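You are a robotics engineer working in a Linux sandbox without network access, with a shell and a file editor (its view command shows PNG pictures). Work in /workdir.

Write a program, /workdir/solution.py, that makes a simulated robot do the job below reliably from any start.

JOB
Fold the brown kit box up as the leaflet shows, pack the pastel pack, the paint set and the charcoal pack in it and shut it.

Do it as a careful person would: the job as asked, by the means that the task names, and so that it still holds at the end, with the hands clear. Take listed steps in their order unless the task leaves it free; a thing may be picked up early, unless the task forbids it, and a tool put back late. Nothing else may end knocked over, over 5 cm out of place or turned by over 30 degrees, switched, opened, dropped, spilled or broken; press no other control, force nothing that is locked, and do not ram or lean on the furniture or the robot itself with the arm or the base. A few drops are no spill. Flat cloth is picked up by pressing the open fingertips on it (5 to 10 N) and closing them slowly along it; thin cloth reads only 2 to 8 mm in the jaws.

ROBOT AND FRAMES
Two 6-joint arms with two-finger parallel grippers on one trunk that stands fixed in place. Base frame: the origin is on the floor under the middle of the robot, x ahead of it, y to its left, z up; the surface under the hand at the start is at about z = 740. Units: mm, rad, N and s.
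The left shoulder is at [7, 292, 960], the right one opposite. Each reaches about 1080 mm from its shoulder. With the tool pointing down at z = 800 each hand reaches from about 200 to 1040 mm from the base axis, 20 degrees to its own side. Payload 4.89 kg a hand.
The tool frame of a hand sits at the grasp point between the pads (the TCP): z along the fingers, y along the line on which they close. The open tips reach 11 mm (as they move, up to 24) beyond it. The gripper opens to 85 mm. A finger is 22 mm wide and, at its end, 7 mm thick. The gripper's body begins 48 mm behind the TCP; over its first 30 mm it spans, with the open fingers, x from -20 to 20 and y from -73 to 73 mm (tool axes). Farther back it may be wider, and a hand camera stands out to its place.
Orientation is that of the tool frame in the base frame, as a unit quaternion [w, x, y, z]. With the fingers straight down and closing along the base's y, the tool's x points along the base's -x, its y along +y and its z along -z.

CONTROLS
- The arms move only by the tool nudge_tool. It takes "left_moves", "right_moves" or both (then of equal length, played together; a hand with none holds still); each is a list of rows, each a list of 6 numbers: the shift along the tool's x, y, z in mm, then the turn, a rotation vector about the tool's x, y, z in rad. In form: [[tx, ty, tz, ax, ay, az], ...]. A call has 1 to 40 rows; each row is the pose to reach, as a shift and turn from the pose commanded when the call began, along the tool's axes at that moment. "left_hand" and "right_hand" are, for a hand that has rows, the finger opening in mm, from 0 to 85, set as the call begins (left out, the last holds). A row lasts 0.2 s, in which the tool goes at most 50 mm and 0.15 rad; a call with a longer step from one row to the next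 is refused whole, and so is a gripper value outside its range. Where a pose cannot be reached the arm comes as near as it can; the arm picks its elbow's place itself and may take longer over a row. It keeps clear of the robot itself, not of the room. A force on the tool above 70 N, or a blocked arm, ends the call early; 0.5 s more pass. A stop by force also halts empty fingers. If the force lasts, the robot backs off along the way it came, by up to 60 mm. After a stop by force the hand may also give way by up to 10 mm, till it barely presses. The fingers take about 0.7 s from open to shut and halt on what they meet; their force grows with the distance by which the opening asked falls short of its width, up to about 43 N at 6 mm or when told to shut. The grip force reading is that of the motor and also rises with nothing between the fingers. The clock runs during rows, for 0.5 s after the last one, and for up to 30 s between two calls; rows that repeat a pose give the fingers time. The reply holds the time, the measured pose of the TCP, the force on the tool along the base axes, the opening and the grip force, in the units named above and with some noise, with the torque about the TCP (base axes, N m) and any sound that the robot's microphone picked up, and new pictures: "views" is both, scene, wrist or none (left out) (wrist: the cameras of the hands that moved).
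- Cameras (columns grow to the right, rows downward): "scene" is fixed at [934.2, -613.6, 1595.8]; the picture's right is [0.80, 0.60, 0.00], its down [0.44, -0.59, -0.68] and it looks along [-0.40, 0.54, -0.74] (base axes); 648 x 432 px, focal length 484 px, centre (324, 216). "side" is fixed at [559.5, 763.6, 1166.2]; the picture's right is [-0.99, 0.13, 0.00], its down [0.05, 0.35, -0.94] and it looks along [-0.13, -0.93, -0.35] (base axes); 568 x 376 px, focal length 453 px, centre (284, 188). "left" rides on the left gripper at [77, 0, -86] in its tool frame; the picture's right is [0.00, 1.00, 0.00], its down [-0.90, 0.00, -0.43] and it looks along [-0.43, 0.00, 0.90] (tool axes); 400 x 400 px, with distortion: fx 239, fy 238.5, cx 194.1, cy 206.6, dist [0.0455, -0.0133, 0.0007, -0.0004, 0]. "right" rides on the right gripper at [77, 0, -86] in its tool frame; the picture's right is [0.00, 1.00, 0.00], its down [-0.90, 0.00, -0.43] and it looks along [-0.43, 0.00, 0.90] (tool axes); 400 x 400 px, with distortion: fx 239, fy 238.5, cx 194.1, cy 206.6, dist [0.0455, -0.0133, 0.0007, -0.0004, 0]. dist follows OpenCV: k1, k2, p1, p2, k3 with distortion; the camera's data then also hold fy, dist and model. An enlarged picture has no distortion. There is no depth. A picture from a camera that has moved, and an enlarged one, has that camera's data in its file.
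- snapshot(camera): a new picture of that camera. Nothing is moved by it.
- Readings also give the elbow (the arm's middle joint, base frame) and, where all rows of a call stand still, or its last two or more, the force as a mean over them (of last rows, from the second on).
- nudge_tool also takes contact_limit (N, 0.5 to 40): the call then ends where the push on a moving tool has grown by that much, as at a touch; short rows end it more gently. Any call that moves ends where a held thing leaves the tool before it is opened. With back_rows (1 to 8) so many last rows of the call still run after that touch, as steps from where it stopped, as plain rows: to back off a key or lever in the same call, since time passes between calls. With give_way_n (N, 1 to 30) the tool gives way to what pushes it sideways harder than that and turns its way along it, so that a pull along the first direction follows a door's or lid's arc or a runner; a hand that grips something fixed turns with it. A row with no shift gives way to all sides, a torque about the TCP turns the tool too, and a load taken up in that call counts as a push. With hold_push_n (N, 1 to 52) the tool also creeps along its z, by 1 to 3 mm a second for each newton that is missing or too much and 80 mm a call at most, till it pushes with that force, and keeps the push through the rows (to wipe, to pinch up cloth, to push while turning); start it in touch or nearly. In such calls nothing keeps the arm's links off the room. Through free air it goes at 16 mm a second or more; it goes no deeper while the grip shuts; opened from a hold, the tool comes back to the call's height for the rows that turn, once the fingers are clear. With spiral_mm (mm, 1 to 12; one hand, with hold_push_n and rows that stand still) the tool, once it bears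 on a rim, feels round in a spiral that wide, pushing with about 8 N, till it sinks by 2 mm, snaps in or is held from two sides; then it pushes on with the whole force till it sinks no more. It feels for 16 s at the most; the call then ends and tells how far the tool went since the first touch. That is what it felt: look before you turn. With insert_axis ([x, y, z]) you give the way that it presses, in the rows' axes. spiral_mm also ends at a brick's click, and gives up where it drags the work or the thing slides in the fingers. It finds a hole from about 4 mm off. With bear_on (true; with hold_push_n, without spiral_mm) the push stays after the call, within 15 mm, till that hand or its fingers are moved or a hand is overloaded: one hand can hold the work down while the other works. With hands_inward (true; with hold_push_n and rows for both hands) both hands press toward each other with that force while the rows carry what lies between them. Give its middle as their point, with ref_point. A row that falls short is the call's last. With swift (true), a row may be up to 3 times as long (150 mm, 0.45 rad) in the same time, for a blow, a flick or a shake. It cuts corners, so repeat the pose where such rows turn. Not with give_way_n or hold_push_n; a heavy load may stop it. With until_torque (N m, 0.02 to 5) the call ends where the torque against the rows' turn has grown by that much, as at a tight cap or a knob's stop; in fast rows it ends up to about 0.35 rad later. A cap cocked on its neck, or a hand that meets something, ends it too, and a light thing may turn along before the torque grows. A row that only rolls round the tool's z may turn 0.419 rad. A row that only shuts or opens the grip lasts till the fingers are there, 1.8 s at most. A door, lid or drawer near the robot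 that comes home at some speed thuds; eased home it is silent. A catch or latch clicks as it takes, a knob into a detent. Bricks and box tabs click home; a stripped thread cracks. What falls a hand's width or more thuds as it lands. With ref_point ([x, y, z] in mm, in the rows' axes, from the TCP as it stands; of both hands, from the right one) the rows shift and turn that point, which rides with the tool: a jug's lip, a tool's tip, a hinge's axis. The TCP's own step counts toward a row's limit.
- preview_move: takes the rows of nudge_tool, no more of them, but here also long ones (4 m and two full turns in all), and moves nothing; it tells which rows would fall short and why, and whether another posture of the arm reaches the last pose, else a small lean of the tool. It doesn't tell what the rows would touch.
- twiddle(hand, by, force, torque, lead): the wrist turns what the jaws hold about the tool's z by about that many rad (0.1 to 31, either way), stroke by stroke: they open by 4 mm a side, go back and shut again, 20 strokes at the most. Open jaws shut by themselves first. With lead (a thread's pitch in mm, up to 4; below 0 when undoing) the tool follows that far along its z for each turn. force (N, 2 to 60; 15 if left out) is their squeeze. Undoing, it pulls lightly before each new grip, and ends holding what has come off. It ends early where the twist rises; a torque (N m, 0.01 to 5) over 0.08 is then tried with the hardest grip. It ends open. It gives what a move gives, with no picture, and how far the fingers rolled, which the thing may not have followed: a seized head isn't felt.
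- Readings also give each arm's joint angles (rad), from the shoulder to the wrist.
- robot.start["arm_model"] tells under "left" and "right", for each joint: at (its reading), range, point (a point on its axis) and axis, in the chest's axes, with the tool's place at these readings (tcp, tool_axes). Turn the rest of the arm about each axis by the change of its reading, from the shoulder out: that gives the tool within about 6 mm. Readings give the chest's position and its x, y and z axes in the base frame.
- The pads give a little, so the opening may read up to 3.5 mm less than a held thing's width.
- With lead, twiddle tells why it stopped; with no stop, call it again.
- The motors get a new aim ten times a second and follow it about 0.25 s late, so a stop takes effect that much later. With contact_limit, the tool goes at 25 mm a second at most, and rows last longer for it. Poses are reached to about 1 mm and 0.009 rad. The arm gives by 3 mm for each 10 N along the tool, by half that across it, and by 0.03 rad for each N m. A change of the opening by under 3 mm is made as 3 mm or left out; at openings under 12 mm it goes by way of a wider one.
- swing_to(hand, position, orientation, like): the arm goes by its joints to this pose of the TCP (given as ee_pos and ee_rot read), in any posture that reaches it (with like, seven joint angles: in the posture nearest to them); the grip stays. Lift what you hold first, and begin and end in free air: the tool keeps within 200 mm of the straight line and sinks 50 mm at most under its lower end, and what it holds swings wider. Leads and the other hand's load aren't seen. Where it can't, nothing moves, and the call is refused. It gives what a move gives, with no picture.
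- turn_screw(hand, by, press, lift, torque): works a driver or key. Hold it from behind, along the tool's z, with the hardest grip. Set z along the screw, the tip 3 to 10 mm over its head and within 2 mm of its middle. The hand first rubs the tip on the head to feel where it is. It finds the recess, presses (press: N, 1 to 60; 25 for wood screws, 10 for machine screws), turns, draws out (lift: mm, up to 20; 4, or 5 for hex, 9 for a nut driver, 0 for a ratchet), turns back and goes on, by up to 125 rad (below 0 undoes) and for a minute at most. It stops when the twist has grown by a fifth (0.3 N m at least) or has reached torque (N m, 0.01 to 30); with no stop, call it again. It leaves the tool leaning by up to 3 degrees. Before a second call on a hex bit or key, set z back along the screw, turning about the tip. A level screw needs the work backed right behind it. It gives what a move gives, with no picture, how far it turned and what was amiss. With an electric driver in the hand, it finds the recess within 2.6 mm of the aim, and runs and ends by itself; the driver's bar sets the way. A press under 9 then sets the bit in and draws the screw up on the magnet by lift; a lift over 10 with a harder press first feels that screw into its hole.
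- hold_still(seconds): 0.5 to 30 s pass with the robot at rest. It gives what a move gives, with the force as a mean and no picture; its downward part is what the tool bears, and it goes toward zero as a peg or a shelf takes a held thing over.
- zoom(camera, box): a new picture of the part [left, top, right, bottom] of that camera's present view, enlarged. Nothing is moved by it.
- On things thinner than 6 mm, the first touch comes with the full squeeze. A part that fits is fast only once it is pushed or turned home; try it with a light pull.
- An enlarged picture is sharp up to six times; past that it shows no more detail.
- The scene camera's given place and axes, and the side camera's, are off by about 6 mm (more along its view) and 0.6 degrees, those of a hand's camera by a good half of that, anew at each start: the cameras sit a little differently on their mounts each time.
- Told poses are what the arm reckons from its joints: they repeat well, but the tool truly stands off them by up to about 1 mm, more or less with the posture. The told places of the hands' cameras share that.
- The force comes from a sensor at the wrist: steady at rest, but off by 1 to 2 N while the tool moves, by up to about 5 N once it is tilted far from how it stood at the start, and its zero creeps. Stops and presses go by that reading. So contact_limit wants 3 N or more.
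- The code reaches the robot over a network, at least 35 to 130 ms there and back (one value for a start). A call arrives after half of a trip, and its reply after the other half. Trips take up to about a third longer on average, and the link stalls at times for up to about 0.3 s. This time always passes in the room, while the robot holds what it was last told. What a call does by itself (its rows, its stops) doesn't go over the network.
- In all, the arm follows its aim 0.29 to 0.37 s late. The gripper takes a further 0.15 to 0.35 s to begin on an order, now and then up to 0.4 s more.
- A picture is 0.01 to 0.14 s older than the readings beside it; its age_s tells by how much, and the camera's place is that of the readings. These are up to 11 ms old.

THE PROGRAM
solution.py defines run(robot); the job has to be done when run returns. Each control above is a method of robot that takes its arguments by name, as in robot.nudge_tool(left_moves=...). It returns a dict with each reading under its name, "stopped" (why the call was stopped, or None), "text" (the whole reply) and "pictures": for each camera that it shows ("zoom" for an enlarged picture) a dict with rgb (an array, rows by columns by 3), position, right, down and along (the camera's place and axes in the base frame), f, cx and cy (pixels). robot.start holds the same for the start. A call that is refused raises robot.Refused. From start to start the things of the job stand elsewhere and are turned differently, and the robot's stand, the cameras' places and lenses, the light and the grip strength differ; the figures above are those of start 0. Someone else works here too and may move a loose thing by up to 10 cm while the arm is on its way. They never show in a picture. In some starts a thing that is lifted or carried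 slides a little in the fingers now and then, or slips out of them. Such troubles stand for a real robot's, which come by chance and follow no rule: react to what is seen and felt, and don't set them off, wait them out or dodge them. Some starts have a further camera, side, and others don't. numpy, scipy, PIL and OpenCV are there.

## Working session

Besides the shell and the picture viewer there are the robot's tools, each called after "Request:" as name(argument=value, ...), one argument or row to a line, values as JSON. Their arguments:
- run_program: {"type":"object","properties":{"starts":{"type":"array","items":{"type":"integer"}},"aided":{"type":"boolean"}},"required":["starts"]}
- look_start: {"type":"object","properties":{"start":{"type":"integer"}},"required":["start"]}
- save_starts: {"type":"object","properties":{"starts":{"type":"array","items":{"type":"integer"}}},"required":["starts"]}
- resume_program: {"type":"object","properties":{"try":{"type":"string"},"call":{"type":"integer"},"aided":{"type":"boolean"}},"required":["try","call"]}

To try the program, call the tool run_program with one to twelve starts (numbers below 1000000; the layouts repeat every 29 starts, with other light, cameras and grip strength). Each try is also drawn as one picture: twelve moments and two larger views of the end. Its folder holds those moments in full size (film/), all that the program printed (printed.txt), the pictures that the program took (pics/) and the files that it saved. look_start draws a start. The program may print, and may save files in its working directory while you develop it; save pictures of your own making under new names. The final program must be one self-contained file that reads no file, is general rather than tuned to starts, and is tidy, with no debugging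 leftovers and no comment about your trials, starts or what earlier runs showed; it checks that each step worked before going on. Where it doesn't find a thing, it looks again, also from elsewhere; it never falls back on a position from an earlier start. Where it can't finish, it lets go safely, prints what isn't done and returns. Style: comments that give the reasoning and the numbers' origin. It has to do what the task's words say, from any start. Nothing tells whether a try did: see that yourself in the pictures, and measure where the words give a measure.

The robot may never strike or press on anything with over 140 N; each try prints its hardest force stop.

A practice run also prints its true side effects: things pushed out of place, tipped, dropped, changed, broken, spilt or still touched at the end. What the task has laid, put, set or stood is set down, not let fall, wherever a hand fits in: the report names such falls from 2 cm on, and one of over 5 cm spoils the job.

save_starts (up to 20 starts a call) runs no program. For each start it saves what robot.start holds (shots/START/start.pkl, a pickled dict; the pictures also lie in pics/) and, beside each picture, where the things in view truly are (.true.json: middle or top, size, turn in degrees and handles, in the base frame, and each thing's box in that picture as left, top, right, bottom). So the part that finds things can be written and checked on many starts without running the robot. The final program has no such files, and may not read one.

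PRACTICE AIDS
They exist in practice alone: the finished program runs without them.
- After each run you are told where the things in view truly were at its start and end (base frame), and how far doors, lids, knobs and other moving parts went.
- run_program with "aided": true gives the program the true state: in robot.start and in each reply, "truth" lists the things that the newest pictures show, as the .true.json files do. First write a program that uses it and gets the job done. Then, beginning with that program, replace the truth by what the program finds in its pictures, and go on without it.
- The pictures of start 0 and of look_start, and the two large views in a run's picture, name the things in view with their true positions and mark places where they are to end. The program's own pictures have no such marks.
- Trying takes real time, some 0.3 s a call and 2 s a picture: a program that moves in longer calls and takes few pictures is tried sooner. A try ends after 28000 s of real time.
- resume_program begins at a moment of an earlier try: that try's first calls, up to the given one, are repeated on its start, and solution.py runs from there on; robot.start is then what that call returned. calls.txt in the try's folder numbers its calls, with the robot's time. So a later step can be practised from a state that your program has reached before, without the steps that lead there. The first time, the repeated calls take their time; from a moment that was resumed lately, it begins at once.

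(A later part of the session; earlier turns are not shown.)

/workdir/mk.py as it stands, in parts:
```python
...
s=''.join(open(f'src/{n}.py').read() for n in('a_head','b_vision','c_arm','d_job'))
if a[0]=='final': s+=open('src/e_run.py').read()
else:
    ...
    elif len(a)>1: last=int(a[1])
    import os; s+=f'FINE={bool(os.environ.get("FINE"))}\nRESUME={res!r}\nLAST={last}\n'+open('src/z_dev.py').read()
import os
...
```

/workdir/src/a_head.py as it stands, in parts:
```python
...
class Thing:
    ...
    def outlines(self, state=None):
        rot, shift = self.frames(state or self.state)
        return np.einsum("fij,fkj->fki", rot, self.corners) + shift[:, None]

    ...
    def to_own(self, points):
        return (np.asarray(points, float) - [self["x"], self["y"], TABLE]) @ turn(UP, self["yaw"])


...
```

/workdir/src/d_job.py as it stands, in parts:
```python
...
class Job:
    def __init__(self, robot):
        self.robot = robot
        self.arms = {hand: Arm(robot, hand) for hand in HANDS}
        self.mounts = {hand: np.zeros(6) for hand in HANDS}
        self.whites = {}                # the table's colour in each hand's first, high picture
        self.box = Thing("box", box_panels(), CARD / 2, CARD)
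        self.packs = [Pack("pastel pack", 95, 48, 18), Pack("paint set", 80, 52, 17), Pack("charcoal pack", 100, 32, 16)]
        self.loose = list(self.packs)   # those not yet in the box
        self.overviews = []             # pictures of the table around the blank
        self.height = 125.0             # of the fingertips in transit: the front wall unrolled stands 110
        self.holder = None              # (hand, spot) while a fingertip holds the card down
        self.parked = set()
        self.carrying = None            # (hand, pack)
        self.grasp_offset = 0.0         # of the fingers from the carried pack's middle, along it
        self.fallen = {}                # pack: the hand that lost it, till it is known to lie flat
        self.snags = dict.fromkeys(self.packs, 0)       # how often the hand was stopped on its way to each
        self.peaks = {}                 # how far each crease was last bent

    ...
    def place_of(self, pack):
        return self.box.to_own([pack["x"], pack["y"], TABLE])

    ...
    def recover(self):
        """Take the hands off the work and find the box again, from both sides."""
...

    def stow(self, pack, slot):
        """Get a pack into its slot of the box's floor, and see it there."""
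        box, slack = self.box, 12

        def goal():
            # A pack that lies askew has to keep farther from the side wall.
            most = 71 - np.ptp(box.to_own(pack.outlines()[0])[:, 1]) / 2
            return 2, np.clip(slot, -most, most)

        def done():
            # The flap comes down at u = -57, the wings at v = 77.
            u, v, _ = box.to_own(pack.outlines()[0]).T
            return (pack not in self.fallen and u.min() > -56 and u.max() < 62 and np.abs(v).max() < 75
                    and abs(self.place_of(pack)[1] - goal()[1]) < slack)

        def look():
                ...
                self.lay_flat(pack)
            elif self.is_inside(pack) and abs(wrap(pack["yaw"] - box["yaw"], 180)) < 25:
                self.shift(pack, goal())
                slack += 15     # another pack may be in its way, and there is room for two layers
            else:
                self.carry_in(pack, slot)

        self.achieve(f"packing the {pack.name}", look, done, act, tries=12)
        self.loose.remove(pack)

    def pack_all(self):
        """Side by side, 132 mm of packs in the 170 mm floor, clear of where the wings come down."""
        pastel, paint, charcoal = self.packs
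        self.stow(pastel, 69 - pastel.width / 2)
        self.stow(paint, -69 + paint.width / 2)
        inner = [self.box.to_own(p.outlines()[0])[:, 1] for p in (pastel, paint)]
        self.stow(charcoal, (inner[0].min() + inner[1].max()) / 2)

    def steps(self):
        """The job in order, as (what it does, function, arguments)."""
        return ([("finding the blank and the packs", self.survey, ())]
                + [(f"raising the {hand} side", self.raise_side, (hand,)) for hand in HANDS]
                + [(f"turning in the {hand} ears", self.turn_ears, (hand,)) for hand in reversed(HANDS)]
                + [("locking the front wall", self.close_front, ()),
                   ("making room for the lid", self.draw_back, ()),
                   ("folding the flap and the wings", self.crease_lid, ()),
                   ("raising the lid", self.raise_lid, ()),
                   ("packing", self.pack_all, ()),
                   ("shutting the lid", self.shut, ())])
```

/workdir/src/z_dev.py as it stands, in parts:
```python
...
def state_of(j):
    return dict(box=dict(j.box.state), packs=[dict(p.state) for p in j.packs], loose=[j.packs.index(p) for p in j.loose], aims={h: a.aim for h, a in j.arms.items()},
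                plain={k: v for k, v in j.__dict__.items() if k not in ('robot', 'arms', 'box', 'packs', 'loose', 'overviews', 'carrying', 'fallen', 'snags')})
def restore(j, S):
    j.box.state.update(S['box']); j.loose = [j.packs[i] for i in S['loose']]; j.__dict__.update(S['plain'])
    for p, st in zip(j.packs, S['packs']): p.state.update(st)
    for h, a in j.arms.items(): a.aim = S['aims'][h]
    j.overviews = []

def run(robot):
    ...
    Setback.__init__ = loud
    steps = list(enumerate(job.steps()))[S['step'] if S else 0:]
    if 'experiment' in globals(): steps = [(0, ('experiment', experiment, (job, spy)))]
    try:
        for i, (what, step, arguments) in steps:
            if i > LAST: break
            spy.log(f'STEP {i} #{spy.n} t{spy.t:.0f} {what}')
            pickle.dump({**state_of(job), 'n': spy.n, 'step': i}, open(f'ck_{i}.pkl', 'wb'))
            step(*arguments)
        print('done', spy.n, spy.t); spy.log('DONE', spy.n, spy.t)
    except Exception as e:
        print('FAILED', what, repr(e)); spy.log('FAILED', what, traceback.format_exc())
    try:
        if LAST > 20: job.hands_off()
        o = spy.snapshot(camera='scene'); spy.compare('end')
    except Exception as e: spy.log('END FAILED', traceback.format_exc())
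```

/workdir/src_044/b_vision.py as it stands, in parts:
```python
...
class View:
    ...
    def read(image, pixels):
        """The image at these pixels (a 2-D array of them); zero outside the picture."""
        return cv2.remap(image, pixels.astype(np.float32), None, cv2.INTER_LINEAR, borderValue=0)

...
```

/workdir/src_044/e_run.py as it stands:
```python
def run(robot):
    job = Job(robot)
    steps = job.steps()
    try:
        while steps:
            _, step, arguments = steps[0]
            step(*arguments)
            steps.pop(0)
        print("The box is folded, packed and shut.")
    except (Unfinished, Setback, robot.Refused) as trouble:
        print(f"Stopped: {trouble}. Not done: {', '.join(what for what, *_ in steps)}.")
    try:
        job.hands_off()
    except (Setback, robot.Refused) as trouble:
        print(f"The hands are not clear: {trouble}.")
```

Request:
resume_program(
  try="044_start30",
  call=390,
  aided=true,
)

```text
start 30: the program ran to its end; ended at 1593 s after 530 calls; force stops 0; side effects: kit paints was dropped, not set down; kit pastels was dropped, not set down; pastel pack was let fall 7 cm into its place; paint set was let fall 6 cm into its place; picture: runs/046_start30/film.png
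truly, at the start (base frame, mm): brown kit box middle [376.0, 52.0, 741.0], turned -71.0 degrees; pastel pack middle [361.0, 372.0, 749.0], turned 74.0 degrees; brown kit box inside top [378.0, 52.0, 742.0], turned -71.0 degrees; paint set middle [306.0, -174.0, 748.0], turned 86.0 degrees; charcoal pack middle [456.0, -159.0, 748.0], turned -75.0 degrees; leaflet middle [802.0, 117.0, 873.0], turned -84.0 degrees; brown kit box right lid wing middle [582.0, 13.0, 741.0], turned to 0.0 degrees (shut 90.0, open 0.0); brown kit box left lid wing middle [516.0, 208.0, 741.0], turned to 0.0 degrees (shut 90.0, open 0.0); brown kit box lid flap middle [625.0, 136.0, 741.0], turned to -0.0 degrees (shut 90.0, open 0.0); brown kit box right back ear middle [498.0, -25.0, 741.0], turned to 0.0 degrees (shut 90.0, open 0.0); brown kit box lid middle [546.0, 109.0, 741.0], turned to 0.0 degrees (shut 90.0, open 0.0); brown kit box right side middle [413.0, -55.0, 741.0], turned to -0.0 degrees (shut 90.0, open 0.0); brown kit box left back ear middle [426.0, 187.0, 741.0], turned to 0.0 degrees (shut 90.0, open 0.0); brown kit box back wall middle [463.0, 81.0, 741.0], turned to -0.0 degrees (shut 90.0, open 0.0); brown kit box right front ear middle [326.0, -84.0, 741.0], turned to -0.0 degrees (shut 90.0, open 0.0)
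truly, at the end (base frame, mm): brown kit box middle [344.0, 48.0, 741.0], turned -71.0 degrees; pastel pack middle [331.0, 86.0, 751.0], turned -162.0 degrees; paint set middle [359.0, 26.0, 750.0], turned 15.0 degrees; charcoal pack middle [346.0, 47.0, 767.0], turned -164.0 degrees; brown kit box right side middle [371.0, -34.0, 768.0], turned to 89.3 degrees (shut 90.0, open 0.0); brown kit box right lid wing middle [371.0, -27.0, 774.0], turned to 96.3 degrees (shut 90.0, open 0.0); brown kit box left back ear middle [384.0, 123.0, 768.0], turned to 89.5 degrees (shut 90.0, open 0.0); brown kit box left lid wing middle [320.0, 125.0, 774.0], turned to 96.3 degrees (shut 90.0, open 0.0); brown kit box left side middle [316.0, 130.0, 768.0], turned to 89.3 degrees (shut 90.0, open 0.0); brown kit box right front ear middle [303.0, -26.0, 768.0], turned to 89.6 degrees (shut 90.0, open 0.0); brown kit box right back ear middle [421.0, 13.0, 768.0], turned to 89.5 degrees (shut 90.0, open 0.0); brown kit box back wall middle [406.0, 69.0, 768.0], turned to 87.8 degrees (shut 90.0, open 0.0); brown kit box lid middle [349.0, 50.0, 794.0], turned to 92.4 degrees (shut 90.0, open 0.0); brown kit box wall top middle [284.0, 28.0, 794.0], turned to 86.4 degrees (shut 90.0, open 0.0); brown kit box lid flap middle [290.0, 30.0, 771.0], turned to 86.2 degrees (shut 90.0, open 0.0); brown kit box inner wall middle [287.0, 29.0, 768.0], turned to 94.0 degrees (shut 90.0, open 0.0)
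truly, parts that move: brown kit box right lid wing turns from 90 (shut) to 0 (open) degrees: 0 at the start, 0 to 97 on the way, 96.3 at the end; brown kit box left lid wing turns from 90 (shut) to 0 (open) degrees: 0 at the start, 0 to 97.1 on the way, 96.3 at the end; brown kit box lid flap turns from 90 (shut) to 0 (open) degrees: -0 at the start, -0 to 100 on the way, 86.2 at the end; brown kit box right back ear turns from 90 (shut) to 0 (open) degrees: 0 at the start, 0 to 89.5 on the way, 89.5 at the end; brown kit box lid turns from 90 (shut) to 0 (open) degrees: 0 at the start, 0 to 92.5 on the way, 92.4 at the end; brown kit box right side turns from 90 (shut) to 0 (open) degrees: -0 at the start, -0 to 89.3 on the way, 89.3 at the end; brown kit box left back ear turns from 90 (shut) to 0 (open) degrees: 0 at the start, 0 to 90 on the way, 89.5 at the end; brown kit box back wall turns from 90 (shut) to 0 (open) degrees: -0 at the start, -0 to 90.5 on the way, 87.8 at the end
packing the pastel pack: the pastel pack slipped out of the fingers
packing the pastel pack: the pastel pack had to be drawn clear
packing the pastel pack: the pastel pack slipped out of the fingers
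packing the paint set: the paint set slipped out of the fingers
packing the paint set: the paint set slipped out of the fingers
packing the charcoal pack: the charcoal pack slipped out of the fingers
packing the charcoal pack: the charcoal pack had to be drawn clear
packing the charcoal pack: the charcoal pack slipped out of the fingers
done 919 1590.5
```

```bash
cd /workdir && grep -v preview runs/046_start30/log.txt | grep "^DROP\|^AFTER\|^SETB\|[lr] drag:\|set_down\|FAIL" | grep -v "check_grip\|lift:" | sed -E 's/fron=.*rwing=[^ ]* //; s/STOP in row ([0-9]+).*as was asked; the/TOUCH/' | cut -c1-200 | head -90
```

```text
DROP pastel pack d=8 [  0.7 135.7   9. ] yaw -1 tilt 180
SETBACK #412 t808 the pastel pack slipped out of the fingers
  #431 t836 l drag:1265<lay_flat:1288<act:1443 tip[  2.2 100.   38.8] F[-0.2 -0.3 -1. ] g0.0   
  #432 t840 l drag:1270<lay_flat:1288<act:1443 tip[  1.8 155.3  38.5] F[-0.3 -0.5 -0.9] g0.0   
  #437 t848 l drag:1265<lay_flat:1288<act:1443 tip[ 2.2 70.6 38. ] F[-0.3 -0.1 -1.1] g0.0   
  #438 t852 l drag:1270<lay_flat:1288<act:1443 tip[ 1.9 15.5 38. ] F[-0.3  0.3 -1. ] g0.0   
AFTER lay_flat pastel pack [  1.1 135.9   9. ] yaw -1 tilt 180
  #451 t868 l drag:1265<shift:1275<choose_grasp:1308 tip[  1.9 134.5  18.4] F[-2.3  2.5  7.5] g0.0 TOUCH   | pastel pack=303,167,749,-162,180
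  #452 t872 l drag:1267<shift:1275<choose_grasp:1308 tip[ -3.3 163.1  18.3] F[-0.4 -2.5  5.5] g0.0   | pastel pack=289,192,749,-162,180
AFTER shift pastel pack [ -4.6 165.    9. ] yaw -1 tilt 180
SETBACK #454 t873 the pastel pack had to be drawn clear
DROP pastel pack d=-6 [ 1.7 40.8 11. ] yaw 1 tilt 0
SETBACK #489 t918 the pastel pack slipped out of the fingers
  #508 t946 l drag:1265<lay_flat:1288<act:1443 tip[  2.3 100.4  38.5] F[-0.3  0.2 -0.5] g0.0   
  #509 t949 l drag:1270<lay_flat:1288<act:1443 tip[  1.5 155.3  38.6] F[-0.5 -0.3 -0.8] g0.0   
  #514 t958 l drag:1265<lay_flat:1288<act:1443 tip[ 2.6 71.3 38.8] F[-0.3  0.1 -0.3] g0.0   
  #515 t962 l drag:1270<lay_flat:1288<act:1443 tip[ 2.3 16.  38.4] F[-0.2  0.4 -0.8] g0.0   
AFTER lay_flat pastel pack [ 1.6 40.3 11. ] yaw 1 tilt 0
DROP paint set d=25 [   4.9 -127.8   26. ] yaw 5 tilt 90
SETBACK #552 t1010 the paint set slipped out of the fingers
  #571 t1037 r drag:1265<lay_flat:1288<act:1443 tip[   1.9 -101.4   41.7] F[-0.4  0.   0.6] g0.0   
  #572 t1041 r drag:1270<lay_flat:1288<act:1443 tip[   2.2 -155.6   41.9] F[ 0.2  0.3 -0.5] g0.0   | paint set=402,-109,758,23,156 charcoal pack=457,-160,748,-75,0
  #577 t1049 r drag:1265<lay_flat:1288<act:1443 tip[  2.9 -70.7  41.9] F[-0.3  0.2  0.8] g0.0   
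  #578 t1052 r drag:1270<lay_flat:1288<act:1443 tip[  3.  -15.7  41.6] F[-0.  -0.1  0. ] g0.0   
AFTER lay_flat paint set [   6.6 -156.8   18. ] yaw 5 tilt 156
DROP paint set d=2 [  7.5 -30.5  10. ] yaw -4 tilt 0
SETBACK #617 t1101 the paint set slipped out of the fingers
  #636 t1128 r drag:1265<lay_flat:1288<act:1443 tip[   2.3 -101.    41.6] F[-0.3  0.1  0.1] g0.0   
  #637 t1132 r drag:1270<lay_flat:1288<act:1443 tip[   2.2 -155.2   41.8] F[-0.4  0.4 -0.6] g0.0   
  #642 t1140 r drag:1265<lay_flat:1288<act:1443 tip[  1.8 -70.4  41.9] F[-0.7  0.5  0.2] g0.0   
  #643 t1144 r drag:1270<lay_flat:1288<act:1443 tip[  2.2 -15.3  41.4] F[-0.1 -0.3  0.1] g0.0   
AFTER lay_flat paint set [  7.5 -31.1  10. ] yaw -4 tilt 0
DROP charcoal pack d=12 [   0.4 -131.1    8. ] yaw 2 tilt 180
SETBACK #678 t1189 the charcoal pack slipped out of the fingers
  #699 t1221 r drag:1265<lay_flat:1288<act:1443 tip[   1.9 -100.7   24.9] F[-0.1  0.7  0.3] g0.0   
  #700 t1225 r drag:1270<lay_flat:1288<act:1443 tip[   2.3 -155.8   25.1] F[ 0.2  0.  -0.3] g0.0   
  #705 t1234 r drag:1265<lay_flat:1288<act:1443 tip[  2.2 -71.1  25.8] F[-0.1  0.3  0.5] g0.0   
  #706 t1237 r drag:1270<lay_flat:1288<act:1443 tip[  1.9 -15.6  25.5] F[-0.3 -0.3  0.1] g0.0   
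AFTER lay_flat charcoal pack [   1.  -131.1    8. ] yaw 1 tilt 180
  #787 t1348 r drag:1265<shift:1275<choose_grasp:1308 tip[   1.3 -132.7   16.1] F[0.5 0.  0.9] g0.0 TOUCH  | charcoal pack=388,-87,748,-160,180
  #788 t1352 r drag:1267<shift:1275<choose_grasp:1308 tip[   7.1 -160.4   16.1] F[-0.2  2.7  5.5] g0.0   | charcoal pack=403,-111,748,-160,180
AFTER shift charcoal pack [   7.2 -159.4    8. ] yaw 2 tilt 180
SETBACK #790 t1353 the charcoal pack had to be drawn clear
DROP charcoal pack d=-8 [  2.5 -64.2  20. ] yaw -3 tilt 50
SETBACK #825 t1398 the charcoal pack slipped out of the fingers
  #846 t1430 r drag:1265<lay_flat:1288<act:1443 tip[   2.5 -101.    25.5] F[0.  0.1 0.4] g0.0   
  #847 t1434 r drag:1270<lay_flat:1288<act:1443 tip[   2.2 -156.5   25.6] F[-0.2  0.5 -0.4] g0.0   
  #852 t1443 r drag:1265<lay_flat:1288<act:1443 tip[  1.9 -70.8  37.1] F[-0.3 -0.1  0.9] g0.0 TOUCH  | charcoal pack=369,-23,759,-165,51
  #853 t1449 r drag:1267<lay_flat:1288<act:1443 tip[  2.4 -17.3  34.8] F[-0.5 -3.   5.8] g0.0   | box=344,44,741,-72,0 pastel pack=332,80,751,-161,0 paint set=360,20,750,15,0 charcoal pack=356,16,767,
AFTER lay_flat charcoal pack [  3.1 -24.   27. ] yaw -4 tilt 0
  #866 t1469 r drag:1265<shift:1275<act:1445 tip[  1.5 -29.4  35.1] F[-0.4  0.3  2.4] g0.0 TOUCH  
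  #867 t1473 r drag:1267<shift:1275<act:1445 tip[ 2.   4.1 34.9] F[ 0.2 -2.5  4.8] g0.0   | box=343,49,741,-72,0 pastel pack=330,87,751,-162,0 paint set=358,27,750,14,0 charcoal pack=346,48,767,-165,0
AFTER shift charcoal pack [ 3.7  5.1 27. ] yaw -3 tilt 0
```

```bash
cd /workdir && python3 - <<'EOF'
s=open('src/d_job.py').read()
def rep(a,b):
    global s
    assert s.count(a)==1,(s.count(a),a)
    s=s.replace(a,b)
rep("""        self.loose = list(self.packs)   # those not yet in the box
""","")
rep("""        self.loose.remove(pack)
""","")
s=s.replace("self.loose","self.packs")
rep("""            # The flap comes down at u = -57, the wings at v = 77.
            u, v, _ = box.to_own(pack.outlines()[0]).T
            return (pack not in self.fallen and u.min() > -56 and u.max() < 62 and np.abs(v).max() < 75
                    and abs(self.place_of(pack)[1] - goal()[1]) < slack)
""","""            return self.is_packed(pack) and abs(self.place_of(pack)[1] - goal()[1]) < slack
""")
rep("""    def stow(self, pack, slot):""","""    def is_packed(self, pack):
        \"\"\"In the box, and clear of where the flap (u = -57) and the wings (v = 77) come down.\"\"\"
        u, v, _ = self.box.to_own(pack.outlines()[0]).T
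        return pack not in self.fallen and u.min() > -56 and u.max() < 62 and np.abs(v).max() < 75

    def stow(self, pack, slot):""")
old=s[s.index("    def pack_all"):s.index("    def steps")]
rep(old,'''    def pack_all(self):
        """Side by side: 132 mm of packs in the 170 mm floor."""
        pastel, paint, charcoal = self.packs
        slots = {pastel: 69 - pastel.width / 2, paint: -69 + paint.width / 2}
        for pack, slot in slots.items():
            self.stow(pack, slot)
        inner = [self.box.to_own(pack.outlines()[0])[:, 1] for pack in slots]
        self.stow(charcoal, (inner[0].min() + inner[1].max()) / 2)
        for pack, slot in slots.items():        # a later pack may have pushed an earlier one
            if not self.is_packed(pack):
                self.stow(pack, slot)

''')
open('src/d_job.py','w').write(s)
s=open('src/e_run.py').read()
rep("""            step(*arguments)
            steps.pop(0)
""","""            try:
                step(*arguments)
            except Setback:     # between a step's own tries; each step begins by looking, so it can be repeated
                job.recover()
                step(*arguments)
            steps.pop(0)
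""")
open('src/e_run.py','w').write(s)
s=open('src/z_dev.py').read()
rep(" loose=[j.packs.index(p) for p in j.loose],","")
rep(" j.loose = [j.packs[i] for i in S['loose']];","")
open('src/z_dev.py','w').write(s)
EOF
export OMP_NUM_THREADS=1; python3 mock.py 0 3 12 20; python3 mk.py dev
```

```text
0 [464.0, -84.0] -35 ['aside'] 
3 [423.0, 3.0] 31 [] 
12 [450.0, -153.0] -34 ['aside'] 
20 [368.0, 31.0] -27 [] 
```

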